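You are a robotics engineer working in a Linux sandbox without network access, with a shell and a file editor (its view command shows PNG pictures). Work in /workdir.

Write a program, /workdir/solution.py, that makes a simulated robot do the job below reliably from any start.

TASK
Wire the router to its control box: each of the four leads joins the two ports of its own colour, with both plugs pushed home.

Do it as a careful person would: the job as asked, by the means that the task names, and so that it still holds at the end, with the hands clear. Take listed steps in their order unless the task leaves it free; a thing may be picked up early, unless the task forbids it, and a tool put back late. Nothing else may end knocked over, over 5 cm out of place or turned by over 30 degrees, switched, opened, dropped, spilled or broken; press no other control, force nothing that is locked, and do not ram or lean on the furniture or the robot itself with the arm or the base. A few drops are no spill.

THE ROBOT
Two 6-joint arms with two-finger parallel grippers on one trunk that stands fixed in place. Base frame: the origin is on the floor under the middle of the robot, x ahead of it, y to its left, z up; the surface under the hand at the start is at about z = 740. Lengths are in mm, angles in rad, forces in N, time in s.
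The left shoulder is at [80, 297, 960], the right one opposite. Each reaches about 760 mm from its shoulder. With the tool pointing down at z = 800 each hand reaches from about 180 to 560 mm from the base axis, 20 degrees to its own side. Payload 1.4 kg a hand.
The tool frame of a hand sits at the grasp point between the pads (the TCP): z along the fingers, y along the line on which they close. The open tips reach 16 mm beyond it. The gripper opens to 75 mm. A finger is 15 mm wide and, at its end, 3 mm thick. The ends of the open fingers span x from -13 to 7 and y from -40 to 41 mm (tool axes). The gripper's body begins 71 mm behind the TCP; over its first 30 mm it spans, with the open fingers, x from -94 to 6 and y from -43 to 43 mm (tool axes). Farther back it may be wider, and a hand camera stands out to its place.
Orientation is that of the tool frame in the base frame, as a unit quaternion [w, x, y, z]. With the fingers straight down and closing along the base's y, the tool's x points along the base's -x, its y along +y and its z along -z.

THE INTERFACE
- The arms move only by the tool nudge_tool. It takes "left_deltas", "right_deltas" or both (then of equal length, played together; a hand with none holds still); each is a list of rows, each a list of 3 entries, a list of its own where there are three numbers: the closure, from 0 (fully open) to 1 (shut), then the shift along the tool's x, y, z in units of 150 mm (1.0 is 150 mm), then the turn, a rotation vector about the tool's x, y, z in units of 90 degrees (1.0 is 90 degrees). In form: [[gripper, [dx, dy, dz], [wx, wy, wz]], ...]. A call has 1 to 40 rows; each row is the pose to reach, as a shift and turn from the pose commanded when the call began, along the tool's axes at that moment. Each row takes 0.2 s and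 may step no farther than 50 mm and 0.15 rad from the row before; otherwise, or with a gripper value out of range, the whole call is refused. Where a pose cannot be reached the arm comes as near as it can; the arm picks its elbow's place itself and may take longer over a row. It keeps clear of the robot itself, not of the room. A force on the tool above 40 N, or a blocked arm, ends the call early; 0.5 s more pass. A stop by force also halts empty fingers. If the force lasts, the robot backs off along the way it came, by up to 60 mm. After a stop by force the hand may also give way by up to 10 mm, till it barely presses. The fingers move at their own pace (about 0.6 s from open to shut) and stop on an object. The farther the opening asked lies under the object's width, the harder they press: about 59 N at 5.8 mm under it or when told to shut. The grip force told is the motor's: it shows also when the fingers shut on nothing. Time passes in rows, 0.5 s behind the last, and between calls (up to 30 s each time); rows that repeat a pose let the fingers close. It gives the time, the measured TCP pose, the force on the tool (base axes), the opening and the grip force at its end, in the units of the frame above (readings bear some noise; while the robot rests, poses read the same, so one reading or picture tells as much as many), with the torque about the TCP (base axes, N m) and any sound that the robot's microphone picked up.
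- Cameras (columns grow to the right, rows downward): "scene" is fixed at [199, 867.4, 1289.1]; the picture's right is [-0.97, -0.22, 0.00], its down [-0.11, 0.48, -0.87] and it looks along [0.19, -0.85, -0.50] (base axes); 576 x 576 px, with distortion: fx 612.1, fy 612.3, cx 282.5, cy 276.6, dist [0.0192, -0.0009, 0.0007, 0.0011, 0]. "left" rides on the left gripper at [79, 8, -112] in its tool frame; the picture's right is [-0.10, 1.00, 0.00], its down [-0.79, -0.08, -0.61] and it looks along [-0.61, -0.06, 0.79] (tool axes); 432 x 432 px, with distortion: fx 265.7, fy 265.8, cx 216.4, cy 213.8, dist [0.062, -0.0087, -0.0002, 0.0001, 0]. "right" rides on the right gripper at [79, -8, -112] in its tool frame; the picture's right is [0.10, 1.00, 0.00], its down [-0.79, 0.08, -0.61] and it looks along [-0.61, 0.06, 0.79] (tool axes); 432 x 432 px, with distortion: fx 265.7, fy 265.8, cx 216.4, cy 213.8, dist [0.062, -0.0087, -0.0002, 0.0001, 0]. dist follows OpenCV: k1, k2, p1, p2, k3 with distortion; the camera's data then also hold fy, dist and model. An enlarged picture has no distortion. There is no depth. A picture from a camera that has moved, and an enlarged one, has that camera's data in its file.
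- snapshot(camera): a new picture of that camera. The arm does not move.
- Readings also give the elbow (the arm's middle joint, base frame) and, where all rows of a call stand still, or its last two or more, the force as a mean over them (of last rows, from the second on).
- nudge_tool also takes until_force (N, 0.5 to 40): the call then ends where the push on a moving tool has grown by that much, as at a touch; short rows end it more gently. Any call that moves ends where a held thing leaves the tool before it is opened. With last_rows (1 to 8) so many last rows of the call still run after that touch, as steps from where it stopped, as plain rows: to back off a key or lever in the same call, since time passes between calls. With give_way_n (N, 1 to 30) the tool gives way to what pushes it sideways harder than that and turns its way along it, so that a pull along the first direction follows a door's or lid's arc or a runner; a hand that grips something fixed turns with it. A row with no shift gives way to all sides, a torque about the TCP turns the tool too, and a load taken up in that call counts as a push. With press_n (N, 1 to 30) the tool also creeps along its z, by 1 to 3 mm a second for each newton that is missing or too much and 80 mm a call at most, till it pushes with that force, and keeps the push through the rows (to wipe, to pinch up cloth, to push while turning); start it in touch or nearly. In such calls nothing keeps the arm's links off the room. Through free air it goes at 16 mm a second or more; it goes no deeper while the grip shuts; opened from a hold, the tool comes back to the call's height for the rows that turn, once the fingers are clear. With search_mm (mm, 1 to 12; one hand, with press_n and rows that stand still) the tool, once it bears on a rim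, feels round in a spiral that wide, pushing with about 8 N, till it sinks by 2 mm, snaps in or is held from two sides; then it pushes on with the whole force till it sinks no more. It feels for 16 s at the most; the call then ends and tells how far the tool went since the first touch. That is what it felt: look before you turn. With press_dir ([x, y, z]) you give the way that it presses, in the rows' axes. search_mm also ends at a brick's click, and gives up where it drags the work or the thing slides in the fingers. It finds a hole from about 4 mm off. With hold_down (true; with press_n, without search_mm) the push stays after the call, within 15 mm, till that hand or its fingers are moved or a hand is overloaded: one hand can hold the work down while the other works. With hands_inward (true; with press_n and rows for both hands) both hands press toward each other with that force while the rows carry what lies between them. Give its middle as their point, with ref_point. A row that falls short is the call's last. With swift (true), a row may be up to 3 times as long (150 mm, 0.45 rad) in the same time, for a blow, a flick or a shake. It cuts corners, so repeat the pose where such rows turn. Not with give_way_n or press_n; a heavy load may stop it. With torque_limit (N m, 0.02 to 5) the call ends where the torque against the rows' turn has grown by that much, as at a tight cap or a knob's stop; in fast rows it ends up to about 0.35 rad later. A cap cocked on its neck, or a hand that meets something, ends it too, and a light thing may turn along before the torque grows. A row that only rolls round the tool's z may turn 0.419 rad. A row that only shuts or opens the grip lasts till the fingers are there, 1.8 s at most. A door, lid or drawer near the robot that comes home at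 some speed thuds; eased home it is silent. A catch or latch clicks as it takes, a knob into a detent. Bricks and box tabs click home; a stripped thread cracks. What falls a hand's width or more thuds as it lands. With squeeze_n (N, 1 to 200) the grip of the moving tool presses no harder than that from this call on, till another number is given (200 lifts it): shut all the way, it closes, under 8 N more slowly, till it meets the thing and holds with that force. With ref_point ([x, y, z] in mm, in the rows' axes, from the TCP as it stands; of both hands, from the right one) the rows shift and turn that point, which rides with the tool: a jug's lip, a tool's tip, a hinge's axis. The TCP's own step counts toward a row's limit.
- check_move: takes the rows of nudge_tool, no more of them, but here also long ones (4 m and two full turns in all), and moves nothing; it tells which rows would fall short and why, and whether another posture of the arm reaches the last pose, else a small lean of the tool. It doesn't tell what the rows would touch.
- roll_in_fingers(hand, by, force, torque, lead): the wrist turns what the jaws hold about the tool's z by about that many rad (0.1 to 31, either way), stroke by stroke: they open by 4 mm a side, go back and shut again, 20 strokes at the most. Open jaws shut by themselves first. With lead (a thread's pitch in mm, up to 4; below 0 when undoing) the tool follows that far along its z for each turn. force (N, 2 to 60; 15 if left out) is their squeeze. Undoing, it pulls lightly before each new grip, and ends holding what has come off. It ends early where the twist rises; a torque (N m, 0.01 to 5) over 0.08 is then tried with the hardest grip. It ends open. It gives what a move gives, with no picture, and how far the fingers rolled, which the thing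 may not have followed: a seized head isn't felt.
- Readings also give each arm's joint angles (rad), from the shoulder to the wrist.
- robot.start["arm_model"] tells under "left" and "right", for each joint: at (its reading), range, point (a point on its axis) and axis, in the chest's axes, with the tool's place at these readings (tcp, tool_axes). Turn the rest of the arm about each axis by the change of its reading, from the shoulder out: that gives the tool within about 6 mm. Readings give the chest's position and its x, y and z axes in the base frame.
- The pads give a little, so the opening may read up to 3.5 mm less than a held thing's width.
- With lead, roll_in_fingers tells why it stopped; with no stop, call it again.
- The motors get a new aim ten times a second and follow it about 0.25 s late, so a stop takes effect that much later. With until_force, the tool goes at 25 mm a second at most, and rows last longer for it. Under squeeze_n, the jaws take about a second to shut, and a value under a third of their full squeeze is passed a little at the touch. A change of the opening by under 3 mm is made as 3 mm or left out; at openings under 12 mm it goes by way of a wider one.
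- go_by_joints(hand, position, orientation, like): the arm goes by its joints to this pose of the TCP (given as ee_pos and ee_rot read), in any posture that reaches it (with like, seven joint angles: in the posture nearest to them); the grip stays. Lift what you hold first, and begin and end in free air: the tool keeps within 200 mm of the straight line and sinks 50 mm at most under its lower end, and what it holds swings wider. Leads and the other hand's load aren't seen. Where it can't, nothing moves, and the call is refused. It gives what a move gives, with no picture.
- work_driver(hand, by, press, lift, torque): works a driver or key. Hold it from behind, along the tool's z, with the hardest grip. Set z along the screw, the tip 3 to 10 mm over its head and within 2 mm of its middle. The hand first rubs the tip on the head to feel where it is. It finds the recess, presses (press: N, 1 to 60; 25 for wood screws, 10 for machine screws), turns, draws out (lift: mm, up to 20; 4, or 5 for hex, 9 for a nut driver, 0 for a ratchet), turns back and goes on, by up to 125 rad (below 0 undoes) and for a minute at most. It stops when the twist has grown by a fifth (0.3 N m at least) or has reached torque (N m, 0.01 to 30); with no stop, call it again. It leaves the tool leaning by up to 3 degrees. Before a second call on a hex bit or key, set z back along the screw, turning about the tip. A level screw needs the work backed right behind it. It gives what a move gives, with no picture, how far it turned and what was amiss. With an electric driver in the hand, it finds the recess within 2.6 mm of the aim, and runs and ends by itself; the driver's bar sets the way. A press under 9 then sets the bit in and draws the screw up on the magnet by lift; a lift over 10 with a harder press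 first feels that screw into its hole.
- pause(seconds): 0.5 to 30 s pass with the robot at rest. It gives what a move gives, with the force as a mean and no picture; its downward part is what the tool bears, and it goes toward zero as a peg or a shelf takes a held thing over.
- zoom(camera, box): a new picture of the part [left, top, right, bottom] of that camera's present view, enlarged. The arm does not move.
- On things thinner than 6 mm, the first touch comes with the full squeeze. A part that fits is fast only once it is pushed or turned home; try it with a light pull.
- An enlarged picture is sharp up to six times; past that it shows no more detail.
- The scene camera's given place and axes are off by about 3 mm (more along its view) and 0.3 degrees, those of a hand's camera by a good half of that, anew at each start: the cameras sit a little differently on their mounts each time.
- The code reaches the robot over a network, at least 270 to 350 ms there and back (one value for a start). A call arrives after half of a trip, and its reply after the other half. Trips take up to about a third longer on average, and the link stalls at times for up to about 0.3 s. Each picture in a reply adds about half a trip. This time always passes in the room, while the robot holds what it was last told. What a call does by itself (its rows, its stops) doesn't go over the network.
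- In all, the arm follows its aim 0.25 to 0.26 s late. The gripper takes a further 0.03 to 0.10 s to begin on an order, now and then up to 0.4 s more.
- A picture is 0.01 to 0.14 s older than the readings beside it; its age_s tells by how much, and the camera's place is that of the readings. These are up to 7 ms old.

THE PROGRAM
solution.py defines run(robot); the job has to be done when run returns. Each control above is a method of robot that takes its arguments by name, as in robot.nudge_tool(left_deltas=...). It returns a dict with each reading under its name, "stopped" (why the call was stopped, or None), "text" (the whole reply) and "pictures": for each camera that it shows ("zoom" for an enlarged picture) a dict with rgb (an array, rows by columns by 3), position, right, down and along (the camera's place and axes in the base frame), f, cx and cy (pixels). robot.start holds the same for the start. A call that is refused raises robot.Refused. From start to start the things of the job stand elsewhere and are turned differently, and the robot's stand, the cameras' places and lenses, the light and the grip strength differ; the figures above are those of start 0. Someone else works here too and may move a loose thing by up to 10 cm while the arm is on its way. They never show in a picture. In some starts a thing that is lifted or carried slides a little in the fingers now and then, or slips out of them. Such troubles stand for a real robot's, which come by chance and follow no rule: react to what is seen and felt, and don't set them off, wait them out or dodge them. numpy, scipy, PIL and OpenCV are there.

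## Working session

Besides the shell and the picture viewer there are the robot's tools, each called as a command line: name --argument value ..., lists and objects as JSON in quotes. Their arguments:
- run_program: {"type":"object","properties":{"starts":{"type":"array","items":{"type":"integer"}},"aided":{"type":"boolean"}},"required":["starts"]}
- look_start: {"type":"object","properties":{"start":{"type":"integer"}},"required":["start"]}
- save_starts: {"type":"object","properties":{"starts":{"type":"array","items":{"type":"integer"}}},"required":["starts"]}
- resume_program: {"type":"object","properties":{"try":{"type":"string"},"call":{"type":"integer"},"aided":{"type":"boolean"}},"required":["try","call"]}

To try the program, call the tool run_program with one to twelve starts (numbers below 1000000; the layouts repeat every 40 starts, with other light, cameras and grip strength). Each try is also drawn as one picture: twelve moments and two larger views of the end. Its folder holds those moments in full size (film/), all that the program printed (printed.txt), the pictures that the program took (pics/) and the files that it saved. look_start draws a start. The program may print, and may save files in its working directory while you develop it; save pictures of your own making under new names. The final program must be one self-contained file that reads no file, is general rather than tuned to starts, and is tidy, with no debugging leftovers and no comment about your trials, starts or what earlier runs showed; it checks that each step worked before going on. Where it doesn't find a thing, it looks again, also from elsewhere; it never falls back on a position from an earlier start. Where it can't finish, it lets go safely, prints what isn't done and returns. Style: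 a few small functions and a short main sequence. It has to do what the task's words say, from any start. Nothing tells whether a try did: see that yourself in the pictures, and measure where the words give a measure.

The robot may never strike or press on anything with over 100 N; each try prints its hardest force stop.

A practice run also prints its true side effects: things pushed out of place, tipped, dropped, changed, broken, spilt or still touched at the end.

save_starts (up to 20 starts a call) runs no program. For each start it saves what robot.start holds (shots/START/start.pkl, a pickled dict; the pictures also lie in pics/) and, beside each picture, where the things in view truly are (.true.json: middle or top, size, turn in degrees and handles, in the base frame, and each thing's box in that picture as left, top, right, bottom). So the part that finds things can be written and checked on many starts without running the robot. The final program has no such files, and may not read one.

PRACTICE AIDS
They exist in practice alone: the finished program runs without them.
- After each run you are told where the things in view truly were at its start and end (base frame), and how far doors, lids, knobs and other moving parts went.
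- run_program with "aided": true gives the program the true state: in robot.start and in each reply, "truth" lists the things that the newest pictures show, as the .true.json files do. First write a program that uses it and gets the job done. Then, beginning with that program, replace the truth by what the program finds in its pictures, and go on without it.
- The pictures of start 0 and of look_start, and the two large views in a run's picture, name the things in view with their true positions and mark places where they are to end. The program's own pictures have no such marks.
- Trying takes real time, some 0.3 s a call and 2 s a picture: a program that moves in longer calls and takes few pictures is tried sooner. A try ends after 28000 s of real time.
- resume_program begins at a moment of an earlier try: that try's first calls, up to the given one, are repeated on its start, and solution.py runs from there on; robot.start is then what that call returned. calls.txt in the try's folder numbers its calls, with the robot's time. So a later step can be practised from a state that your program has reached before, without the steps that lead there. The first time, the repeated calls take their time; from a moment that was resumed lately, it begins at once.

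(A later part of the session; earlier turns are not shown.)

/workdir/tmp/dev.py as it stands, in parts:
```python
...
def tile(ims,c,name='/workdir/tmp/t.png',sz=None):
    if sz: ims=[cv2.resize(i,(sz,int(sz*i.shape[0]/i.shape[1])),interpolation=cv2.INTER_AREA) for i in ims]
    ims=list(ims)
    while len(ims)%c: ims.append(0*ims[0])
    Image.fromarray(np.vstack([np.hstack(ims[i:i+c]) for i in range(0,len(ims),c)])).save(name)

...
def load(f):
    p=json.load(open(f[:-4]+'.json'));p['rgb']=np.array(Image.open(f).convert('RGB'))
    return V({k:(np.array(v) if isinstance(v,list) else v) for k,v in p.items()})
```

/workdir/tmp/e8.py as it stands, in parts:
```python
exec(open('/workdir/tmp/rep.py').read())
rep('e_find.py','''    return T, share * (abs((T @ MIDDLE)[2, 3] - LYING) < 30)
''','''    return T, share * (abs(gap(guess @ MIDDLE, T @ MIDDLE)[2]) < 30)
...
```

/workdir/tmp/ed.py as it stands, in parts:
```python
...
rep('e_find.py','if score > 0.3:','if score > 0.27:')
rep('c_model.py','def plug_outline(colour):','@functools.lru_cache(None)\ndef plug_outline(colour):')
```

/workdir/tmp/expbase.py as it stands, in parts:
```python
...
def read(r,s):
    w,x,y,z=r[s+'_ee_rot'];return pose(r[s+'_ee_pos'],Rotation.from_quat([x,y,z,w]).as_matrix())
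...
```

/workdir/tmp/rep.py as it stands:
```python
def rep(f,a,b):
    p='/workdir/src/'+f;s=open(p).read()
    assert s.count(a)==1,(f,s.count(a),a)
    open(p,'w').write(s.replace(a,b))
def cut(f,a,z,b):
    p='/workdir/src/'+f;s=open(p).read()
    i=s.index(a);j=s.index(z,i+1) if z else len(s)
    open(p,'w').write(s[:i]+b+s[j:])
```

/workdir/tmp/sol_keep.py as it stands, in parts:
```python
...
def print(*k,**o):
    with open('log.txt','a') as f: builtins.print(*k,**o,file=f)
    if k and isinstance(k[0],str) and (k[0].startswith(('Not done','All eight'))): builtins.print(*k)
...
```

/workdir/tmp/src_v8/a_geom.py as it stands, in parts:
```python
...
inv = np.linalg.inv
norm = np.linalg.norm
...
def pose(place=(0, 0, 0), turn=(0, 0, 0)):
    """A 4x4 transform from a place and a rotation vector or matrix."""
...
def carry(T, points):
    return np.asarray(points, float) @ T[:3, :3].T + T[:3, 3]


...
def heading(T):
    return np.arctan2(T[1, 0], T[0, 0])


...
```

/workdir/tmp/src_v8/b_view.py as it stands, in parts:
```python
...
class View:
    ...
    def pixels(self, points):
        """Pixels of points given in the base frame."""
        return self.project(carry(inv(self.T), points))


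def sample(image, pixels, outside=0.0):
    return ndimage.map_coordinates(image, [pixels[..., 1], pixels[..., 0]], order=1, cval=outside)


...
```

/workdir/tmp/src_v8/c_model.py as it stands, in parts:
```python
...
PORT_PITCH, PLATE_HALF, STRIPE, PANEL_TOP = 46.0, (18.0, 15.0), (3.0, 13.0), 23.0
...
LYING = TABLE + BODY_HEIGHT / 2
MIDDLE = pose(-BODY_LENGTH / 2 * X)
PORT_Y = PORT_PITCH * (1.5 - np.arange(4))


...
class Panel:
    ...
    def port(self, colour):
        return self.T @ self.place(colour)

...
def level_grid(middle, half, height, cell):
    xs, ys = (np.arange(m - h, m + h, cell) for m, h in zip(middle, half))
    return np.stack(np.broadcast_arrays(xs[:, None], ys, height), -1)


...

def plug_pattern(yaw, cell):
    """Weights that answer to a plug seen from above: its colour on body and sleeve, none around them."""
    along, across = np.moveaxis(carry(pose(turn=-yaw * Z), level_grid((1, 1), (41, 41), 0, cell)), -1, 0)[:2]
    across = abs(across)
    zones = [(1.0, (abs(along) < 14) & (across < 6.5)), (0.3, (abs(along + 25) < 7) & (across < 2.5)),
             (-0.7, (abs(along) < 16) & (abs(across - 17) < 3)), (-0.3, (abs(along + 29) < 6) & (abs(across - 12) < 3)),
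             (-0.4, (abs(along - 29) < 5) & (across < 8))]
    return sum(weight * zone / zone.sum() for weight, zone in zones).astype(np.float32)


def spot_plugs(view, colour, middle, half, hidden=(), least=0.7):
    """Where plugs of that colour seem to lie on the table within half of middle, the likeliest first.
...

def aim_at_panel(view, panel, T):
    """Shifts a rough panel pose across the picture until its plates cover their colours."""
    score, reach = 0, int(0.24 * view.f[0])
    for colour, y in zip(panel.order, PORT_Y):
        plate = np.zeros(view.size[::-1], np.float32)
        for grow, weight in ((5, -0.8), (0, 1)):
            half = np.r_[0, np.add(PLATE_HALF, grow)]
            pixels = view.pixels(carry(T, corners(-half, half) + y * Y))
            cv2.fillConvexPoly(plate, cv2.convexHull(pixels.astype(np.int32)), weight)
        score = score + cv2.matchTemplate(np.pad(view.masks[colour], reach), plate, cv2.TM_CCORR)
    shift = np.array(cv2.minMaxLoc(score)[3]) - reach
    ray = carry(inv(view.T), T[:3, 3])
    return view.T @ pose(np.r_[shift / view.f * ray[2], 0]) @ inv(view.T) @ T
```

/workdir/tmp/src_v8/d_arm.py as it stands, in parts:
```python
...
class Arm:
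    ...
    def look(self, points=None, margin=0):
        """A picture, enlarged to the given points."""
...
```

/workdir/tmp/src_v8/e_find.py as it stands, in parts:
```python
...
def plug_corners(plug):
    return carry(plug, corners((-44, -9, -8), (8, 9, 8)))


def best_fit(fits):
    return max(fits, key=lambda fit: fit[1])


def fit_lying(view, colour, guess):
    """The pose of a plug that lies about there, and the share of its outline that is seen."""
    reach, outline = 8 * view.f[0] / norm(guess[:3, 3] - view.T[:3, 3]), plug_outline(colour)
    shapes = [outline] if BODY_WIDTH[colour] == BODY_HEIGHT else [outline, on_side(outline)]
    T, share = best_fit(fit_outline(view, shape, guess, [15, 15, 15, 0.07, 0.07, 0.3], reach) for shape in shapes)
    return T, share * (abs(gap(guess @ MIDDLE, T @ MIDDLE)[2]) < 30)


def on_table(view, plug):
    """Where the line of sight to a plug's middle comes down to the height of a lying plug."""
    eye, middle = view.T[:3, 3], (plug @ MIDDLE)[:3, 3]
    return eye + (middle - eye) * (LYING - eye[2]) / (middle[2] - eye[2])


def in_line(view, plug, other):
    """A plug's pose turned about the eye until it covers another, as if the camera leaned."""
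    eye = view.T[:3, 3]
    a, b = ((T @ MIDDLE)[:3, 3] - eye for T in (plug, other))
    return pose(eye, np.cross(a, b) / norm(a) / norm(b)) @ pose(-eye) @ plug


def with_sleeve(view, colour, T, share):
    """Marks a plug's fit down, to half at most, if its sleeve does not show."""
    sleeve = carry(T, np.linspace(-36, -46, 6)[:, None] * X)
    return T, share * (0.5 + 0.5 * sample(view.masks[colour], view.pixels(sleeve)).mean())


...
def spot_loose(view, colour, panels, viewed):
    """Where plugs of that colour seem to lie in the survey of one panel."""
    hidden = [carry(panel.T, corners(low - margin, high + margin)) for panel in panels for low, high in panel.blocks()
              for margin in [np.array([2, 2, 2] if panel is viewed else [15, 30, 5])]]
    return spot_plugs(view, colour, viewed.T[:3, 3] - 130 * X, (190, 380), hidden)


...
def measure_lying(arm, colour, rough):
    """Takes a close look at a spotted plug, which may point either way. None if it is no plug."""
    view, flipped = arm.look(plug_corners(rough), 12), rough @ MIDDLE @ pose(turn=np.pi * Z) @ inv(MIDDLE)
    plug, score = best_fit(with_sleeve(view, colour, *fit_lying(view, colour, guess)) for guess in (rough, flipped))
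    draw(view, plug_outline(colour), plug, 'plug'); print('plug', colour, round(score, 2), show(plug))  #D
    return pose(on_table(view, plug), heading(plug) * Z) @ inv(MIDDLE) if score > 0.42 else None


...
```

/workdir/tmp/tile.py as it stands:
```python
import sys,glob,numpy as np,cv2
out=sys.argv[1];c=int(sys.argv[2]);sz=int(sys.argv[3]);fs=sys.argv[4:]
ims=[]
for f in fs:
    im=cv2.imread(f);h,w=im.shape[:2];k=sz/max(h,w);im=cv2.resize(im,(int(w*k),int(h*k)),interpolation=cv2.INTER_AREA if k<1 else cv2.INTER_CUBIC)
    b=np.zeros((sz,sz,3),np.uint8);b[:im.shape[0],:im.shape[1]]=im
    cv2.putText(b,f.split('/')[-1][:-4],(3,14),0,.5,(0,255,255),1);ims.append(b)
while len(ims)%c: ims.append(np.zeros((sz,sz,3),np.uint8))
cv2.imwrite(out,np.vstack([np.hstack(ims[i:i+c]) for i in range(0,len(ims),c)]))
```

```bash
cd /workdir && cat src/f_pick.py src/g_job.py
```

```text
# ---------------------------------------------------------------- taking a plug and laying it down

GRASP = hand_pose((-24, 0, 12.5), 0, np.radians(32))  # the tool in the frame of the plug it holds
ROLLS = [MIDDLE @ pose(7 * Z, 0.2 * Y) @ pose(turn=roll * X) @ inv(MIDDLE) for roll in (1.1, -1.1)]  # to tip it over
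Grasp = collections.namedtuple("Grasp", "cost pose opening firm")


def hand_points(opening):
    """Points on the fingers, the gripper's body and the camera, in the tool's frame."""
    fingers = np.linspace((8, -5, opening / 2 + 3, 16), (8, -70, opening / 2 + 28, -58), 7)
    return np.array([(x, y, z) for back, front, half, z in [*fingers, (6, -94, 45, -72), (105, 70, 22, -100)]
                     for x in np.linspace(back, front, 4) for y in (-half, 0, half)])


def tip_points(opening, width):
    """Points that the fingertips pass as they shut on a plug, in the tool's frame."""
    return np.array([(x, side * y, 16) for x in (-5, 2, 8) for side in (1, -1)
                     for y in np.linspace(width / 2, opening / 2 + 3, 9)])


def clearance(points, panels):
    """How near the points come to the boxes and to what is plugged into them."""
    return min(np.maximum(low - local, local - high).max(1).min()
               for panel in panels for local in [carry(inv(panel.T), points)] for low, high in panel.blocks())


def clutter(view, colour, plug):
    """A function that tells how deep points, given in a lying plug's frame, reach into the other leads.

    Cables are taken to be as high as they look wide; whatever looks much wider is a plug.
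    """
    def inside(region):
        return cv2.distanceTransform(region.astype(np.uint8), cv2.DIST_L2, 3) * pixel

    pixel = norm(plug[:3, 3] - view.T[:3, 3]) / view.f[0]
    heights = 2 * np.max([inside(mask) for name, mask in view.masks.items() if name != colour], axis=0)
    heights[inside(heights < 11) < 7.5] = BODY_HEIGHT

    def depth(points):
        below = view.pixels(carry(plug, points * (X + Y) - 4 * Z))
        return np.maximum(sample(heights, below) - BODY_HEIGHT / 2 - points[:, 2], 0)
    return depth


@functools.lru_cache(None)
def grasps(width):
    """Ways to take a lying plug, the plainest first.

    The hand may stand swung against the plug, as the fingers turn it, and leave less room on either side.
    It may also lean or stay high, but such a grasp is only firm enough to lay the plug elsewhere.
    """
    ways, stances = [], [(0, 3), (0, 7), (11, 2), (-11, 2), (22, 0.5), (-22, 0.5)]
    for swing, (lean, above), left, right in itertools.product(np.linspace(-45, 45, 13), stances, *[(7.5, 3, 0)] * 2):
        turn = pose(turn=np.radians(lean) * X) @ pose(turn=np.radians(swing) * Z)
        T = pose((left - right) / 2 * Y) @ MIDDLE @ turn @ inv(MIDDLE) @ GRASP
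        opening = width + left + right + 0.36 * abs(swing) + 0.14 * abs(lean)
        lift = above - BODY_HEIGHT / 2 - carry(T, tip_points(opening, width))[:, 2].min()
        cost = abs(swing) + abs(lean) / 2 + 4 * lift + 1.4 * (15 - left - right) + 5 * (0 in (left, right))
        if lift < 4.4:
            ways.append(Grasp(cost, shifted(T, lift * Z), opening, (lean, above) == stances[0]))
    return sorted(ways, key=lambda way: way.cost)


def best_grasp(arm, colour, plug, panels, room=7, depth=None):
    """The easiest new way to take a plug, with so much room (mm) to the boxes and least depth in other leads."""
    best, width = Grasp(np.inf, GRASP, 0, False), BODY_WIDTH[colour]
    reaches = functools.lru_cache(None)(lambda turn: arm.reaches(plug @ way.pose, shifted(plug @ way.pose, 60 * Z)))
    for way in grasps(width):
        if way.cost > best.cost:
            break
        cost = way.cost + 6 * max(room - clearance(carry(plug @ way.pose, hand_points(way.opening)), panels), 0)
        cost += 20 * sum(norm(gap(T, plug @ way.pose) * [1, 1, 1, 200, 200, 200]) < 45 for T in arm.tried)
        if depth:
            cost += 10 * depth(carry(way.pose, tip_points(way.opening, width))).max()
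        if cost < best.cost and reaches(way.pose[:3, :3].tobytes()):
            best = way._replace(cost=cost)
    return best


def reaches_port(arm, port):
    return arm.reaches(*(port @ pose(x * X) @ GRASP for x in (-70, 30)))


def plugging_arm(arms, panel, colour, preferred):
    return max(arms, key=lambda arm: (reaches_port(arm, panel.port(colour)), arm is preferred))


def choose_arm(arms, colour, plug, port, panels):
    """The arm that takes the plug most easily, best one that also reaches the port."""
    costs = {arm: best_grasp(arm, colour, plug, panels).cost + 10 * (arm.sign * (port[1, 3] + plug[1, 3]) < 0)
             + 45 * (not reaches_port(arm, port)) for arm in arms}
    print('costs', {a.side: round(c) if c < 1e9 else 'x' for a, c in costs.items()})  #D
    if min(costs.values()) == np.inf:
        raise Setback("the plug is out of reach")
    return min(arms, key=costs.get)


def upright(arm, plug):
    """Where the readings will put a plug seen from here once the hand is at it.

    A lying plug looks leaning by as much as the hand is turned from where it is read.
    """
    flat, middle, tool = pose(turn=heading(plug) * Z), (plug @ MIDDLE)[:3, 3], arm.T[:3, 3]
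    lean = pose(turn=np.clip(rotvec(plug @ inv(flat)), -0.1, 0.1))
    return pose(tool + carry(inv(lean), middle - tool)) @ lean @ flat @ inv(MIDDLE)


def see_lying(arm, colour, plug, doubt):
    """Looks again for a plug that lay there, give or take doubt (mm). Gives its pose and the picture."""
    view = arm.look(plug_corners(plug), doubt + 10)
    spots = spot_plugs(view, colour, on_table(view, plug), (1.4 * doubt,) * 2, least=0.5)
    guesses = spots + [in_line(view, plug, spot) for spot in spots] + [plug @ pose(y * Y) for y in (0, 4, -4)]
    seen, share = best_fit((T, share * (norm(gap(plug, T)[:3]) < doubt) * (T[:3, 0] @ plug[:3, 0] > 0.8))
                           for T, share in (fit_lying(view, colour, guess) for guess in guesses))
    draw(view, plug_outline(colour), seen, 'plug'); print('plug', colour, round(share, 2), show(seen))  #D
    if share < 0.4:
        raise Setback("the plug is not where it was seen")
    return seen, view


def hover(arm, colour, plug, panels, room):
    """Looks at a lying plug from above. Gives its pose, the grasp, and how far to draw it back before lifting it."""
    way = best_grasp(arm, colour, plug, panels, room)
    arm.rise(plug @ pose((-35, 0, 100)) @ way.pose)
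    try:
        seen, view = see_lying(arm, colour, plug, 70)
    except Setback:
        arm.tried.append(plug @ way.pose)  # so that the next look is from elsewhere
        raise
    if norm(gap(plug, upright(arm, seen))[:2]) > 35:  # it has been moved
        plug = pose(np.r_[upright(arm, seen)[:2, 3], LYING], heading(seen) * Z)
    depth = clutter(view, colour, seen)
    way = best_grasp(arm, colour, plug, panels, room, depth)
    print('way', round(way.cost, 0), show(way.pose @ inv(GRASP)), round(way.opening), way.firm)  #D
    if way.cost == np.inf:
        raise Setback("the plug is out of reach")
    arm.tried.append(plug @ way.pose)
    crossed = depth(np.linspace((-15, 0, -8), (PIN_LENGTH[colour] + 8, 0, -8), 40)).max() > 1
    backs = (back for back in (40, 25) if crossed
             and clearance(carry(plug @ way.pose @ inv(GRASP) @ pose(-back * X) @ GRASP, hand_points(20)), panels) > 7)
    return seen, way, next(backs, 0)


def close_in(arm, colour, seen, way):
    """Brings the open fingers down around a lying plug, looking again on the way."""
    arm.opening = way.opening
    for height in (50, 26):
        if not arm.travel(shifted(upright(arm, seen), height * Z) @ way.pose, speed=height / 2):
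            raise Setback("the hand met something")
        seen = see_lying(arm, colour, seen, 18)[0]
    goal = upright(arm, seen)
    for height in (17, 9, 0):
        arm.adjust(arm.T @ inv(way.pose), shifted(goal, height * Z), gain=1)
        say(arm, 'down', height, gap(inv(goal) @ arm.T @ inv(way.pose), pose(height * Z)) * DEG)  #D
    arm.settle(inv(way.pose), goal, 1.8)
    if (arm.T @ inv(way.pose))[2, 3] > goal[2, 3] + 4.5:
        say(arm, 'blocked', gap(inv(goal) @ arm.T @ inv(way.pose), np.eye(4)) * DEG)  #D
        raise Setback("the fingers do not get down beside the plug")


def pick(arm, colour, plug, panels, room):
    """Takes a lying plug, draws it out from under a cable that crosses its front, and lifts it. True if firmly."""
    seen, way, back = hover(arm, colour, plug, panels, room)
    close_in(arm, colour, seen, way)
    arm.grip(0)
    say(arm, 'shut', 'BACK %d' % back if back else '')  #D
    if not arm.holds(colour): arm.look(plug_corners(arm.T @ inv(GRASP)), 20)  #D
    if not arm.is_laden():
        raise Setback("the fingers did not shut on the plug")
    if back:
        arm.travel(arm.T @ inv(GRASP) @ pose((-back, 0, 6)) @ GRASP, speed=8)
        arm.look(plug_corners(arm.T @ inv(GRASP)), 80)  #D
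    arm.travel(shifted(arm.T, 60 * Z), speed=15)
    return way.firm


def let_go(arm):
    if arm.opening == 0:
        arm.grip(max(arm.width + 11, 28))
    arm.travel(arm.T @ pose(-45 * Z), speed=12)


def resting_place(arm, plugger, view, colour, plug, port, panels):
    """A free place, from beside a lying plug to before its port, where one arm can lay it and the plugger take it.

    A plug that is held across its narrow way is laid down rolled, so that it tips onto its wide side.
    As its cable may twist it back, it is rolled now this way, now that.
    """
    depth, patch = clutter(view, colour, plug), level_grid((-18, 0), (30, 27), -BODY_HEIGHT / 2, 3).reshape(-1, 3)
    middle, hand, places = (plug @ MIDDLE)[:3, 3], carry(GRASP, hand_points(33)), []
    rolls = ROLLS[::(-1) ** len(arm.tried)] if arm.width < BODY_WIDTH[colour] - 2.4 else [np.eye(4)]
    for away, part, turned in itertools.product(range(55, 190, 8), np.linspace(0, 1, 7), (1, 0.75, 0.5, 0.25, 0)):
        spot = np.array([port[0, 3] - away, middle[1] + part * (port[1, 3] - middle[1]), LYING])
        place = pose(spot, turned * heading(plug) * Z) @ inv(MIDDLE)
        cost = abs(norm(spot - middle) - 30) / 4 + 15 * (1 - turned) * abs(heading(plug))
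        cost += 60 * depth(carry(inv(plug) @ place, patch)).mean()
        for rank, roll in enumerate(rolls):
            room = clearance(np.vstack([carry(place, hand), carry(place @ roll, hand)]), panels)
            places.append((cost + 40 * rank + 6 * max(14 - room, 0), place, place @ roll))
    places.sort(key=lambda entry: entry[0])
    return next((laid for _, place, laid in places
                 if all(mover.reaches(shifted(T @ GRASP, -20 * X), T @ GRASP, shifted(T @ GRASP, 60 * Z))
                        for mover, T in ((arm, laid), (plugger, place)))), plug)


def put_down(arm, held, place):
    """Lays the held plug on the table."""
    goal = shifted(place @ inv(held), 4 * Z)
    arm.travel(shifted(goal, 60 * Z), speed=20)
    arm.travel(goal, speed=10)
    say(arm, 'put down', show(place))  #D


# ---------------------------------------------------------------- plugging in

class Insertion:
    """A plug on its way into a port, both followed in the hand's pictures.

    held is the plug's pose in the tool's frame, T the panel's as the arm sees it from where it stands.
    """

    def __init__(self, arm, panel, colour):
        self.arm, self.panel, self.colour = arm, panel, colour
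        self.held, self.T, self.length, self.entered = inv(GRASP), panel.T, PIN_LENGTH[colour], False

    def port(self):
        return self.T @ self.panel.place(self.colour)

    def tip(self):
        return self.arm.T @ self.held @ pose(self.length * X)

    def goal(self, tip):
        """The tool's pose that puts the pin's tip there in the port's frame."""
        return self.port() @ pose(tip - self.length * X) @ inv(self.held)

    def move(self, tip, speed):
        """Takes the pin's tip there, allowing for the hand's being turned from where it is read, as the panel shows."""
        step, lean = gap(self.arm.T, self.goal(tip))[:3], self.T[:3, :3] @ self.panel.T[:3, :3].T
        self.T = shifted(self.T, lean.T @ step - step)
        return self.arm.travel(self.goal(tip), speed=speed)

    def outline(self, view, T):
        """The held plug's outline. The pad on the camera's side hides a little of it."""
        parts, half = plug_outline(self.colour)(view, T), self.arm.width / 2
        body = parts[0][1]
        covered = (carry(inv(self.arm.T) @ T, body)[:, 0] < 3) & (body[:, 1] * self.arm.camera[1, 3] > 0)
        body[covered, 1] = body[covered, 1].clip(-half, half)
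        return parts

    def fit_held(self, view, reach, slid=0):
        guess, spread = self.arm.T @ self.held @ pose(slid * X), [4, 1.5, 4, 0.02, 0.1, 0.02]
        T, share = fit_outline(view, self.outline, guess, spread, reach, reach)
        return inv(self.arm.T) @ T, share - (reach + abs(slid)) / 400

    def see_plug(self, view=None):
        """Measures how the plug sits in the fingers, unless the given picture shows it unmoved."""
        if not self.arm.holds(self.colour):
            raise Setback("the plug does not lie flat between the fingers")
        if view:
            held, share = self.fit_held(view, 4)
            draw(view, self.outline, self.arm.T @ held, 'both', True, over=True)  #D
            ends = [self.length * X, -BODY_LENGTH * X]
            if share > 0.55 and abs(carry(held, ends) - carry(self.held, ends)).max() < 1:
                return view
        view = self.arm.look(plug_corners(self.arm.T @ self.held), 12)
        held, share = best_fit(self.fit_held(view, *start) for start in ((6, 0), (6, 4), (6, -4), (16, 0), (40, 0)))
        draw(view, self.outline, self.arm.T @ held, 'held', True); print('held', round(share, 2), show(GRASP @ held))  #D
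        if share < 0.3:
            raise Setback("the plug is not clearly seen in the fingers")
        self.held = held
        return view

    def inspect(self):
        """Checks the plug just lifted. Held midway between the fingers, it shows how far aside the camera sits."""
        view = self.see_plug()
        top = view.pixels(carry(self.arm.T @ self.held, level_grid((-18, 0), (13, 5), BODY_HEIGHT / 2, 1)))
        if any(sample(view.masks[other] * (view.strengths[other] > 20), top).mean() > 0.08
               for other in COLOURS if other != self.colour):
            raise Setback("another lead is caught between the fingers")
        aside = pose(-(self.held @ MIDDLE)[1, 3] * Y)
        self.arm.camera, self.held = aside @ self.arm.camera, aside @ self.held

    def see_panel(self, afresh=False):
        if afresh:
            view = self.arm.look()
            self.T = aim_at_panel(view, self.panel, self.T)
        else:
            inward = -np.sign(self.panel.place(self.colour)[1, 3]) * 20
            view = self.arm.look(carry(self.port(), corners((0, inward - 70, -15), (0, inward + 70, 23))))
        spread = [10, 10, 10, 0.1, 0.1, 0.1]
        T, share = best_fit(fit_outline(view, self.panel.outline, self.T @ pose(y * Y), spread, reach)
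                            for y, reach in ((0, 10), (0, 40), (8, 16), (-8, 16)))
        draw(view, self.panel.outline, T, 'port', keep=True); self.share = share  #D
        if norm(gap(self.T, T)[:3]) > 2.5 or share < 0.15: print('panel moved', afresh, gap(self.T, T) * DEG, round(share, 2))  #D
        if share > 0.15:
            self.T = T
            return view
        if afresh:
            raise Setback("the panel is not clearly seen")
        return self.see_panel(afresh=True)

    def look(self):
        """The pin's tip in the port's frame. Notes whether it is in the hole."""
        self.see_plug(self.see_panel())
        tip = (inv(self.port()) @ self.tip())[:3, 3]
        self.entered = tip[0] > 2.5 and norm(tip[1:]) < 1.4
        say(self.arm, 'tip', show(inv(self.port()) @ self.tip()), '%.2f' % self.share)  #D
        return tip

    def check_hold(self):
        """Makes sure that the plug can go in as it is held. Gives the room that the fingers will have to the box."""
        home = self.panel.port(self.colour) @ inv(self.held)
        room = clearance(carry(home, hand_points(BODY_WIDTH[self.colour])), [self.panel])
        if room < 0 or not self.arm.reaches(home):
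            raise Setback("the plug sits badly in the fingers")
        return room

    def bring(self):
        """Carries the plug high, so that its cable clears the others, and lowers it toward its port."""
        self.check_hold()
        if not self.move((-45, 0, 110), 20):
            raise Setback("the way to the port was cut short")
        self.arm.sync()
        self.see_panel(afresh=True)
        self.see_plug()
        self.check_hold()
        self.move((-28, 0, 40), 15)

    def withdraw(self):
        """Draws the plug back and up, if it is before its port."""
        if norm(gap(self.tip(), self.port())[:3]) < 60:
            self.arm.travel(self.goal((-30, 0, 0)), self.goal((-40, 0, 70)), speed=12)

    def retake(self):
        """Takes hold of a plug that sits in its port but is not home."""
        depth = (self.length - self.panel.gaps.pop(self.colour)) * X
        self.arm.rise(self.goal(depth + (-45, 0, 110)))
        self.see_panel(afresh=True)
        self.arm.opening = 30
        for height in (50, 26):
            self.move(depth + height * Z, height / 2)
            self.see_panel()
        for height in (17, 9, 0):
            self.arm.adjust(self.tip(), self.port() @ pose(depth + height * Z), gain=1)
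        self.see_panel()
        self.arm.settle(self.held, self.goal(depth) @ self.held, 1.8)
        self.arm.grip(0)
        self.see_plug()

    def enter(self, offset):
        """Feeds the pin into the hole, always moving forward. False if it has missed."""
        self.move(offset - 20 * X, 10)
        for _ in range(10):
            tip = self.look()
            miss = norm((tip - offset)[1:])
            if self.entered or tip[0] > 0 and miss < 0.6:
                break
            depth = 3 if miss < 0.6 and tip[0] > -5 else min(tip[0] + max(1.5, -tip[0] / 2), 3)
            self.arm.adjust(self.tip(), self.port() @ pose(offset + depth * X))
        for force in (8, 12):
            if not self.entered:
                print('   force', force)  #D
                self.arm.adjust(self.tip(), self.port() @ pose(offset + 3 * X), force)
                self.look()
        return self.entered

    def find_hole(self):
        """Tries the hole's middle first, then a little to each side."""
        for offset in np.array([(0, 0, 0), (0, 0, 0), (0, 0, 1.2), (0, 0, -1.2), (0, 1.2, 0), (0, -1.2, 0)]):
            if self.enter(offset):
                return
            self.arm.relax()
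            self.move(offset - 38 * X, 10)
            self.arm.sync()
        raise Setback("the pin does not find the hole")

    def push(self):
        """Pushes ever harder until the plug snaps home, or is seen at home under a hard push."""
        self.check_hold()
        tip = (inv(self.port()) @ self.tip())[:3, 3]
        for force in (10, 19, 25, 30, 34):
            print('   force', force)  #D
            self.arm.adjust(self.tip(), self.port() @ pose(tip + np.clip(self.length - tip[0], 0, 4) * X), force, 0.8)
            snapped, tip = "snap" in self.arm.heard, self.look()
            if snapped and tip[0] > self.length - 3 or force >= 25 and tip[0] > self.length - 0.3:
                self.entered = True
                if self.check_hold() < 4:
                    raise Setback("the box may have stopped the fingers short")
                self.panel.gaps[self.colour] = 0.0
                return
            if not self.entered and tip[0] < 4:
                break
        raise Setback("the plug does not go home")


# ---------------------------------------------------------------- the job

def reseat(arms, panel, colour):
    """Pushes home a plug that sits in its port."""
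    arm = plugging_arm(arms, panel, colour, panel.arm)
    insertion = Insertion(take_turn(arms, arm), panel, colour)
    try:
        insertion.retake()
        insertion.push()
    finally:
        arm.relax()
        let_go(arm)


def fetch_and_plug(arms, panels, panel, colour, plug, view, room):
    """Takes a lying plug and plugs it in. Failing that, lays it where it is easier to take."""
    port = panel.port(colour)
    arm = take_turn(arms, choose_arm(arms, colour, plug, port, panels))
    plugger, insertion = plugging_arm(arms, panel, colour, arm), Insertion(arm, panel, colour)
    try:
        firm = pick(arm, colour, plug, panels, room)
        insertion.inspect()
        if not firm:
            raise Setback("the plug needs a better place for a firm grasp")
        if arm is not plugger:
            raise Setback("only the other arm reaches the port")
        insertion.bring()
        insertion.find_hole()
        insertion.push()
    finally:
        arm.relax()
        if arm.is_laden() and not insertion.entered:
            insertion.withdraw()
            put_down(arm, insertion.held, resting_place(arm, plugger, view, colour, plug, port, panels))
        let_go(arm)


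def connect(arms, panels, panel, colour):
    """Tries until a port has its plug, keeping more or less room (mm) to the boxes each time."""
    for arm in arms:
        arm.tried = []
    for room in (7, 7, 10, 4, 13):
        print('=====', colour, panel.arm.side, room)  #D
        try:
            plug, view = find_plug(arms, panels, panel, colour)
            if plug is None:
                reseat(arms, panel, colour)
            else:
                fetch_and_plug(arms, panels, panel, colour, plug, view, room)
            return
        except (Setback, panel.arm.robot.Refused) as reason:
            print(f"{colour} plug, {panel.arm.side} box: {reason}")


def wire(arms, panels):
    """Plugs lead after lead, then checks all ports and goes over those that are not home. Gives what is left."""
    ports = pending = port_order(arms, panels)
    for limit in HOME_GAPS:
        for colour, panel in pending:
            connect(arms, panels, panel, colour)
        for panel in panels:
            survey(arms, panel)
        pending = [(colour, panel) for colour, panel in ports if panel.gaps.get(colour, np.inf) > limit]
        if not pending:
            break
    return [f"{colour} plug at the {panel.arm.side} box" for colour, panel in pending]


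def run(robot):
    arms = [Arm(robot, "left"), Arm(robot, "right")]
    try:
        for arm in arms:
            arm.sync()
        undone = wire(arms, find_panels(arms))
    except (Setback, robot.Refused) as reason:
        undone = [f"the wiring, as {reason}"]
    for arm in arms:
        arm.park()
    print("Not done: " + "; ".join(undone) if undone else "All eight plugs are home.")
```

```bash
cd /workdir && ls runs/035_start3003 | head -30; cat tmp/exp3.py; cat tmp/dbg.py; sed -n 540,600p runs/035_start3003/calls.txt; cat runs/035_start3003/printed.txt | tail -30
```

```text
calls.txt
d001.jpg
d002.jpg
d003.jpg
d004.jpg
d005.jpg
d006.jpg
d007.jpg
d008.jpg
d009.jpg
d010.jpg
d011.jpg
d012.jpg
d013.jpg
d014.jpg
d015.jpg
d016.jpg
d017.jpg
d018.jpg
d019.jpg
d020.jpg
d021.jpg
d022.jpg
d023.jpg
d024.jpg
d025.jpg
d026.jpg
d027.jpg
d028.jpg
d029.jpg


def run(robot):
    import pickle
    now=robot.start; robot.start=pickle.load(open('/workdir/shots/38/start.pkl','rb'))
    arms = [Arm(robot, "left"), Arm(robot, "right")]
    for arm in arms: arm.take(now); arm.slacken()
    for arm in arms: arm.sync()
    panels=find_panels(arms)
    connect(arms,panels,panels[0],'blue')
    for arm in arms: arm.park()


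np.set_printoptions(precision=1,suppress=True,linewidth=200)
DEG=np.array([1,1,1,57.296,57.296,57.296])
NP=[0];IM=[None]
def show(T): return '(%.1f %.1f %.1f | %.1f %.1f %.1f)'%(*T[:3,3],*Rotation.from_matrix(T[:3,:3]).as_euler('xyz',degrees=True))
def draw(view,outline,T,tag,faint=False,keep=False,over=False):
    im=IM[0] if over else view.rgb.astype(np.uint8).copy()
    for c,p,n in outline(view,T):
        uv=view.pixels(carry(T,p));off=find_edges(view,c,uv,n,3,faint)
        for u,o in zip(uv,off): cv2.circle(im,tuple(np.round(u).clip(-9,999).astype(int)),1,(0,0,0) if np.isnan(o) else (255,255,255) if abs(o)<.8 else (255,0,255),-1)
    IM[0]=im
    if not over: NP[0]+=1
    cv2.imwrite('d%03d.jpg'%(NP[0]),im[...,::-1]);print('[%d]'%NP[0],end=' ') if not over else 0
def say(a,*k):
    r=a.reply;s=a.side
    print('%.0fs'%r['time'],s[0],*k,'F',np.array(r[s+'_contact_force']).round(),'w',a.width,r['stopped'] or '',a.heard)
import builtins
def print(*k,**o):
    with open('log.txt','a') as f: builtins.print(*k,**o,file=f)
    if k and isinstance(k[0],str) and (k[0].startswith(('Not done','All eight'))): builtins.print(*k)
def rec(*k):
    import json
    with open('rec.jsonl','a') as f: f.write(json.dumps([x.tolist() if hasattr(x,'tolist') else x for x in k])+'\n')
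540 967.6 s go_by_joints
541 970.1 s nudge_tool
542 971.1 s go_by_joints
543 971.5 s snapshot
544 972.2 s zoom
545 974.5 s zoom
546 977.0 s nudge_tool
547 978.1 s go_by_joints
548 978.4 s snapshot
549 979.2 s zoom
550 981.5 s zoom
551 984.6 s nudge_tool
552 985.6 s go_by_joints
553 986.0 s snapshot
554 986.7 s zoom
555 989.0 s zoom
556 992.2 s nudge_tool
557 993.2 s go_by_joints
558 997.6 s nudge_tool
559 998.6 s go_by_joints
560 999.0 s snapshot
561 999.7 s zoom
562 1002.4 s zoom
563 1005.0 s nudge_tool
564 1006.0 s go_by_joints
565 1006.4 s snapshot
566 1007.1 s zoom
567 1012.4 s nudge_tool
568 1013.5 s go_by_joints
569 1013.9 s snapshot
570 1014.6 s zoom
571 1016.8 s zoom
572 1022.2 s nudge_tool
573 1023.3 s go_by_joints
574 1025.7 s nudge_tool
575 1026.8 s go_by_joints
576 1027.1 s snapshot
577 1027.8 s zoom
578 1030.0 s zoom
579 1032.6 s nudge_tool
580 1033.7 s go_by_joints
581 1034.0 s snapshot
582 1034.8 s zoom
583 1036.8 s zoom
584 1040.0 s nudge_tool
585 1041.0 s go_by_joints
586 1041.3 s snapshot
587 1042.1 s zoom
588 1044.2 s zoom
589 1047.3 s nudge_tool
590 1048.4 s go_by_joints
591 1052.9 s nudge_tool
592 1053.9 s go_by_joints
593 1054.3 s snapshot
594 1055.0 s zoom
595 1057.2 s zoom
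596 1059.9 s nudge_tool
597 1060.9 s go_by_joints
598 1061.2 s snapshot
599 1062.0 s zoom
600 1066.7 s nudge_tool
Not done: yellow plug at the left box
```

```bash
cd /workdir && ls runs/035_start3003/film; ls runs/035_start3003/pics | tail -5; ls runs/035_start3003/ | grep -v '^d[0-9]'; cat tmp/surv.py tmp/dev.py; python3 tmp/surv.py runs/035_start3003 left 0 700; cat tmp/list.txt | head -50
```

```text
00_0s.png
01_49s.png
02_114s.png
03_170s.png
04_271s.png
05_425s.png
06_653s.png
07_857s.png
08_1057s.png
09_1236s.png
10_1523s.png
11_1826s.png
993_right.png
994_zoom.json
994_zoom.png
995_zoom.json
995_zoom.png
calls.txt
film
film.png
log.txt
pics
printed.txt
solution.py
import glob,os,json,sys
d,side,a,b=sys.argv[1],sys.argv[2],int(sys.argv[3]),int(sys.argv[4])
fs=sorted(glob.glob(d+'/pics/*_*t.png'),key=lambda f:int(os.path.basename(f).split('_')[0]))
out=[f for f in fs if json.load(open(f[:-4]+'.json'))['position'][2]>1020 and (side=='both' or side in os.path.basename(f))]
open('tmp/list.txt','w').write(' '.join(out[a:b]))
import glob,pickle,json,sys
from PIL import Image
for f in sorted(glob.glob('/workdir/src/[a-y]_*.py')): exec(compile(open(f).read(),f,'exec'))
np.set_printoptions(precision=2,suppress=True,linewidth=170)
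DEG=np.array([1,1,1,57.296,57.296,57.296])
def V(p): return View({'pictures':{'x':p}})
def draw(view,outline,T,k=1,im=None,faint=False):
    im=cv2.resize(view.rgb.astype(np.uint8),None,fx=k,fy=k,interpolation=cv2.INTER_CUBIC) if im is None else im
    for c,p,n in outline(view,T):
        uv=view.pixels(carry(T,p));off=find_edges(view,c,uv,n,3,faint)
        for u,o in zip(uv,off): cv2.circle(im,tuple(np.round((u+.5)*k-.5).astype(int)),1,(0,0,0) if np.isnan(o) else (255,255,255) if abs(o)<.8 else (255,0,255),-1)
    return im
def tile(ims,c,name='/workdir/tmp/t.png',sz=None):
    if sz: ims=[cv2.resize(i,(sz,int(sz*i.shape[0]/i.shape[1])),interpolation=cv2.INTER_AREA) for i in ims]
    ims=list(ims)
    while len(ims)%c: ims.append(0*ims[0])
    Image.fromarray(np.vstack([np.hstack(ims[i:i+c]) for i in range(0,len(ims),c)])).save(name)

SC=[]
def load(f):
    p=json.load(open(f[:-4]+'.json'));p['rgb']=np.array(Image.open(f).convert('RGB'))
    return V({k:(np.array(v) if isinstance(v,list) else v) for k,v in p.items()})
runs/035_start3003/pics/000_left.png runs/035_start3003/pics/008_left.png runs/035_start3003/pics/023_left.png runs/035_start3003/pics/038_left.png runs/035_start3003/pics/044_left.png runs/035_start3003/pics/079_left.png runs/035_start3003/pics/193_left.png runs/035_start3003/pics/372_left.png runs/035_start3003/pics/420_left.png runs/035_start3003/pics/425_left.png runs/035_start3003/pics/436_left.png runs/035_start3003/pics/446_left.png runs/035_start3003/pics/451_left.png runs/035_start3003/pics/462_left.png runs/035_start3003/pics/467_left.png runs/035_start3003/pics/478_left.png runs/035_start3003/pics/483_left.png runs/035_start3003/pics/549_left.png runs/035_start3003/pics/562_left.png runs/035_start3003/pics/567_left.png runs/035_start3003/pics/572_left.png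 runs/035_start3003/pics/596_left.png runs/035_start3003/pics/601_left.png runs/035_start3003/pics/606_left.png runs/035_start3003/pics/630_left.png runs/035_start3003/pics/635_left.png runs/035_start3003/pics/640_left.png runs/035_start3003/pics/665_left.png runs/035_start3003/pics/670_left.png runs/035_start3003/pics/675_left.png runs/035_start3003/pics/699_left.png runs/035_start3003/pics/704_left.png runs/035_start3003/pics/709_left.png runs/035_start3003/pics/734_left.png runs/035_start3003/pics/746_left.png runs/035_start3003/pics/751_left.png runs/035_start3003/pics/756_left.png runs/035_start3003/pics/781_left.png runs/035_start3003/pics/786_left.png runs/035_start3003/pics/791_left.png runs/035_start3003/pics/816_left.png runs/035_start3003/pics/821_left.png runs/035_start3003/pics/826_left.png runs/035_start3003/pics/850_left.png runs/035_start3003/pics/855_left.png runs/035_start3003/pics/860_left.png runs/035_start3003/pics/884_left.png runs/035_start3003/pics/890_left.png runs/035_start3003/pics/895_left.png runs/035_start3003/pics/919_left.png runs/035_start3003/pics/932_left.png runs/035_start3003/pics/937_left.png runs/035_start3003/pics/942_left.png runs/035_start3003/pics/965_left.png runs/035_start3003/pics/970_left.png runs/035_start3003/pics/975_left.png runs/035_start3003/pics/1000_left.png runs/035_start3003/pics/1005_left.png runs/035_start3003/pics/1010_left.png runs/035_start3003/pics/1034_left.png runs/035_start3003/pics/1039_left.png runs/035_start3003/pics/1044_left.png runs/035_start3003/pics/1068_left.png runs/035_start3003/pics/1073_left.png runs/035_start3003/pics/1078_left.png runs/035_start3003/pics/1102_left.png
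```

```bash
cd /workdir && P=runs/035_start3003/pics; python3 tmp/tile.py tmp/t.png 3 432 $P/023_left.png $P/372_left.png $P/483_left.png $P/549_left.png $P/562_left.png $P/567_left.png
```

```text
(no output)
```

View /workdir/tmp/t.png

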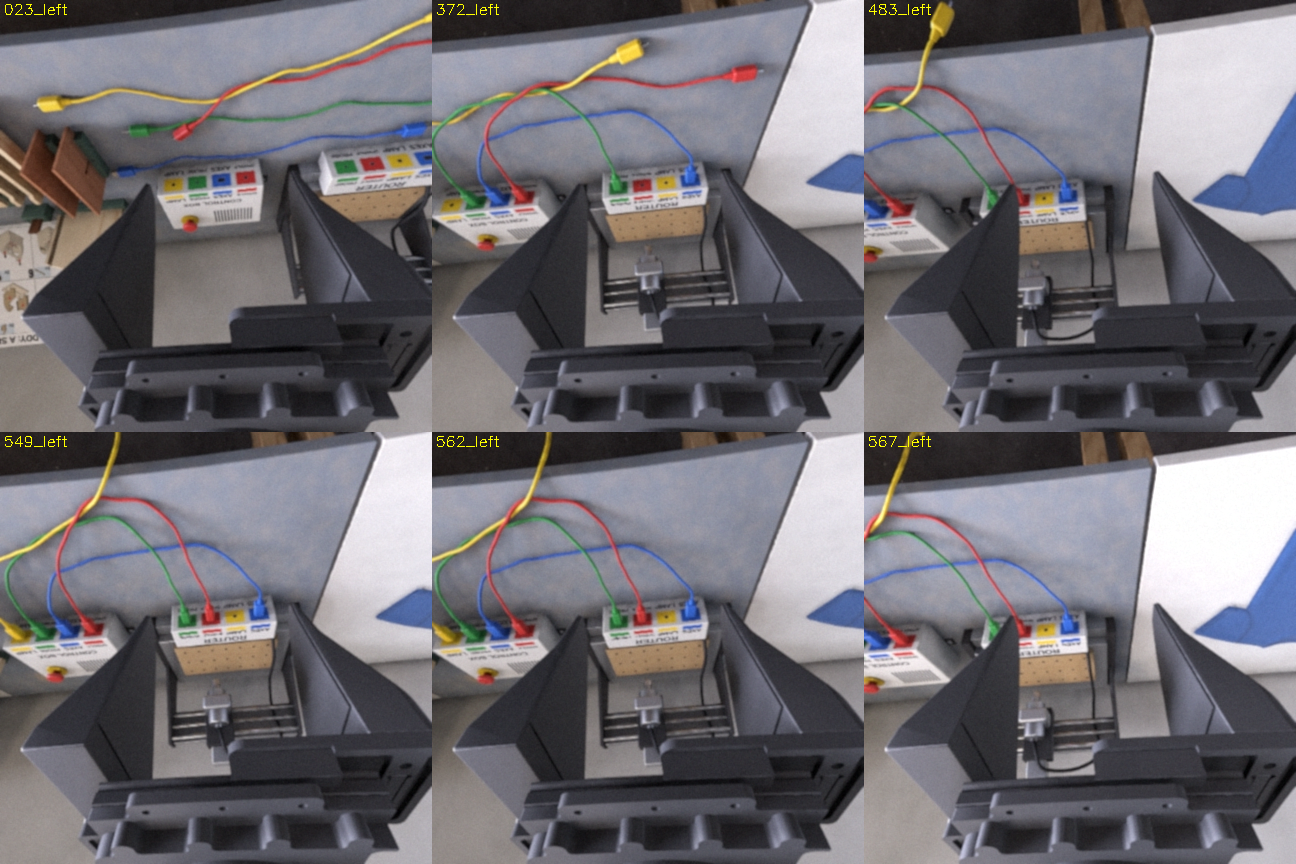

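View /workdir/runs/035_start3003/film/11_1826s.png

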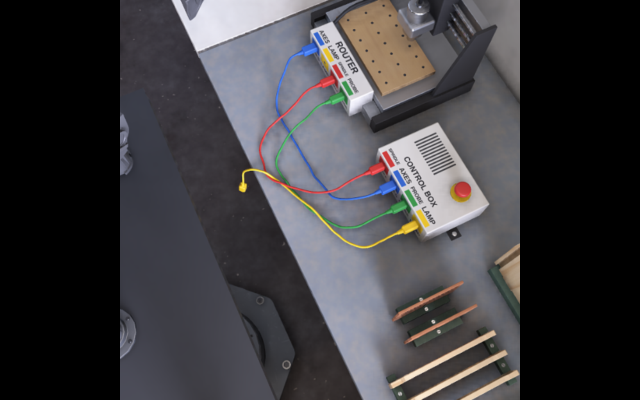

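```bash
cd /workdir && cat tmp/rep.py && cat > tmp/e.py <<'EOF'
exec(open('/workdir/tmp/rep.py').read())
cut('c_model.py','def plug_pattern','def aim_at_panel','''def pattern(zones, yaw, cell):
    """Weights that answer to a thing seen from above: its colour on it, none around it."""
    along, across = np.moveaxis(carry(pose(turn=-yaw * Z), level_grid((1, 1), (41, 41), 0, cell)), -1, 0)[:2]
    masks = [(abs(along - x) < long) & (abs(abs(across) - y) < wide) for _, x, long, y, wide in zones]
    return sum(zone[0] * mask / mask.sum() for zone, mask in zip(zones, masks)).astype(np.float32)


def spot(view, colour, zones, middle, half, hidden=(), least=0.7, most=4):
    """Where plugs, or stretches of cable, seem to lie on the table within half of middle, the likeliest first.

    hidden lists the corners of things that are to be overlooked.
    """
    mask, cell = view.masks[colour].copy(), 2.0
    for points in hidden:
        cv2.fillConvexPoly(mask, cv2.convexHull(view.pixels(points).clip(-3000, 3000).astype(np.int32)), 0)
    grid = level_grid(middle, np.add(half, 40), LYING, cell)
    disc, yaws = cv2.getStructuringElement(cv2.MORPH_ELLIPSE, (7, 7)), np.radians(np.arange(0, 360, 10))
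    level = cv2.morphologyEx(sample(mask, view.pixels(grid)), cv2.MORPH_CLOSE, disc)  # fills in glare
    scores = np.array([cv2.filter2D(level, -1, pattern(zones, yaw, cell)) for yaw in yaws])
    best = scores.max(0) * (abs(grid[..., :2] - middle[:2]) <= half).all(-1)
    found = []
    while best.max() > least and len(found) < most:
        i, j = np.unravel_index(best.argmax(), best.shape)
        found.append(pose(grid[i, j], yaws[scores[:, i, j].argmax()] * Z) @ inv(MIDDLE))
        away = norm(grid - grid[i, j], axis=-1)
        best[(away < 24) | (away < 70) & (best < 1)] = 0
    return found


''')
rep('c_model.py','''PORT_Y = PORT_PITCH * (1.5 - np.arange(4))
''','''HALF_TURN = MIDDLE @ pose(turn=np.pi * Z) @ inv(MIDDLE)
PORT_Y = PORT_PITCH * (1.5 - np.arange(4))
# How things look from above. For each zone: its weight, then its middle and half its size, along and across.
PLUG = ((1, 0, 14, 0, 6.5), (0.3, -25, 7, 0, 2.5), (-0.7, 0, 16, 17, 3), (-0.3, -29, 6, 12, 3), (-0.4, 29, 5, 0, 8))
CABLE = ((2, 0, 16, 0, 2), (-2, 0, 16, 9.5, 2.5))
''')
rep('e_find.py','spot_plugs(view, colour, viewed','spot(view, colour, PLUG, viewed')
rep('e_find.py','''    view, flipped = arm.look(plug_corners(rough), 12), rough @ MIDDLE @ pose(turn=np.pi * Z) @ inv(MIDDLE)
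    plug, score = best_fit(with_sleeve(view, colour, *fit_lying(view, colour, guess)) for guess in (rough, flipped))
''','''    view, guesses = arm.look(plug_corners(rough), 12), (rough, rough @ HALF_TURN)
    plug, score = best_fit(with_sleeve(view, colour, *fit_lying(view, colour, guess)) for guess in guesses)
''')
rep('f_pick.py','''    spots = spot_plugs(view, colour, on_table(view, plug), (1.4 * doubt,) * 2, least=0.5)
    guesses = spots + [in_line(view, plug, spot) for spot in spots] +''','''    spots = spot(view, colour, PLUG, on_table(view, plug), (1.4 * doubt,) * 2, least=0.5)
    guesses = spots + [in_line(view, plug, other) for other in spots] +''')
rep('f_pick.py','''        spot = np.array([port[0, 3] - away, middle[1] + part * (port[1, 3] - middle[1]), LYING])
        place = pose(spot, turned * heading(plug) * Z) @ inv(MIDDLE)
        cost = abs(norm(spot - middle) - 30)''','''        point = np.array([port[0, 3] - away, middle[1] + part * (port[1, 3] - middle[1]), LYING])
        place = pose(point, turned * heading(plug) * Z) @ inv(MIDDLE)
        cost = abs(norm(point - middle) - 30)''')
EOF
python3 tmp/e.py && grep -n "spot" src/*.py; grep -n "panel yellow\|panel blue\|panel red\|panel green" runs/035_start3003/log.txt | tail -4
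```

```text
def rep(f,a,b):
    p='/workdir/src/'+f;s=open(p).read()
    assert s.count(a)==1,(f,s.count(a),a)
    open(p,'w').write(s.replace(a,b))
def cut(f,a,z,b):
    p='/workdir/src/'+f;s=open(p).read()
    i=s.index(a);j=s.index(z,i+1) if z else len(s)
    open(p,'w').write(s[:i]+b+s[j:])
src/c_model.py:113:def spot_panels(view):
src/c_model.py:142:def spot(view, colour, zones, middle, half, hidden=(), least=0.7, most=4):
src/e_find.py:102:        panel = next((panel for panel in spot_panels(view)
src/e_find.py:122:def spot_loose(view, colour, panels, viewed):
src/e_find.py:126:    return spot(view, colour, PLUG, viewed.T[:3, 3] - 130 * X, (190, 380), hidden)
src/e_find.py:145:                        for plug in spot_loose(views[panel], other, panels, panel))]
src/e_find.py:152:    """Takes a close look at a spotted plug, which may point either way. None if it is no plug."""
src/e_find.py:165:        for rough in spot_loose(view, colour, panels, viewed):
src/f_pick.py:113:    spots = spot(view, colour, PLUG, on_table(view, plug), (1.4 * doubt,) * 2, least=0.5)
src/f_pick.py:114:    guesses = spots + [in_line(view, plug, other) for other in spots] + [plug @ pose(y * Y) for y in (0, 4, -4)]
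498:[348] yellow 0.84 0.4; red 0.81 -0.1; green 0.88 0.1; panel red 0.59 (536.3 31.9 785.0 | -0.0 0.3 -0.2)
499:[349] yellow 0.66 0.4; red 0.75 0.0; green 0.50 -0.2; blue 0.71 0.3; panel red 0.71 (531.3 34.8 785.0 | 0.0 0.8 0.1)
502:[351] red 0.74 -0.1; green 0.52 -0.1; blue 0.47 -0.4; panel blue 0.9 (538.6 347.2 785.0 | -0.0 -0.0 -0.1)
503:[352] yellow 0.71 0.3; red 0.76 0.1; green 0.78 0.2; blue 0.77 -0.0; panel red 0.88 (532.9 34.1 785.0 | -0.0 0.6 -0.0)
```

```bash
cd /workdir && cat > tmp/x.py <<'EOF'
exec(open('/workdir/tmp/dev.py').read())
import time
P='runs/035_start3003/pics/'
import os
fs=sorted(glob.glob(P+'*_right.png'),key=lambda f:int(os.path.basename(f).split('_')[0]))
rs=[f for f in fs if json.load(open(f[:-4]+'.json'))['position'][2]>1020 and int(os.path.basename(f).split('_')[0])>545][:3]
ims=[]
for f in [P+'549_left.png',P+'023_left.png',P+'372_left.png']+rs:
    v=load(f); t=time.time()
    ps=spot(v,'yellow',CABLE,np.array([535-140,v.T[1,3],0]),(75,380),least=0.5,most=20)
    im=v.rgb.astype(np.uint8).copy()
    for T in ps:
        a,b=v.pixels(carry(T,[(-32,0,0),(0,0,0)])).round().astype(int)
        cv2.line(im,tuple(a),tuple(b),(255,0,255),1)
    print(f,time.time()-t,[(round((T@MIDDLE)[0,3]),round((T@MIDDLE)[1,3]),round(np.degrees(heading(T)))) for T in ps])
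    ims.append(im)
tile(ims,3)
EOF
python3 tmp/x.py
```

```text
runs/035_start3003/pics/549_left.png 0.5835561752319336 [(354, 125, 110), (376, 77, 110), (364, 103, -60), (386, 45, 100), (320, 193, 130), (392, 21, 110), (334, 173, 130)]
runs/035_start3003/pics/023_left.png 0.5418341159820557 [(320, 287, 110), (360, -145, 90), (368, 105, 110), (350, 195, 100), (358, 135, 110), (334, 255, 110), (342, 231, 100), (352, 167, 90), (358, -115, 100), (382, 37, 90), (352, -89, 100), (378, 13, 80), (366, -23, 70), (358, -47, 80), (358, -169, 80), (378, 83, 120)]
runs/035_start3003/pics/372_left.png 0.6656522750854492 [(326, 294, 110), (348, 246, 110), (338, 268, 120), (384, 64, 110), (322, 318, -90), (354, 222, 100), (374, 86, 120), (350, 152, -60)]
runs/035_start3003/pics/556_right.png 0.5192914009094238 [(370, 116, 110), (358, 142, -60), (346, 168, 110), (462, -18, 180), (390, 42, 110), (320, 232, -60), (408, 10, 130), (382, 66, 100), (376, 92, 100), (438, -12, 160)]
runs/035_start3003/pics/579_right.png 0.5705029964447021 [(370, 116, 110), (346, 168, 110), (358, 142, -60), (462, -18, 180), (390, 42, 110), (320, 232, -60), (378, 88, 100), (408, 10, 130), (438, -12, 160)]
runs/035_start3003/pics/584_right.png 0.5389389991760254 [(470, -9, 0), (362, 163, 110), (374, 139, 120), (384, 115, 110), (352, 187, 110), (390, 87, 100), (396, 61, 100), (404, 37, 110)]
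```

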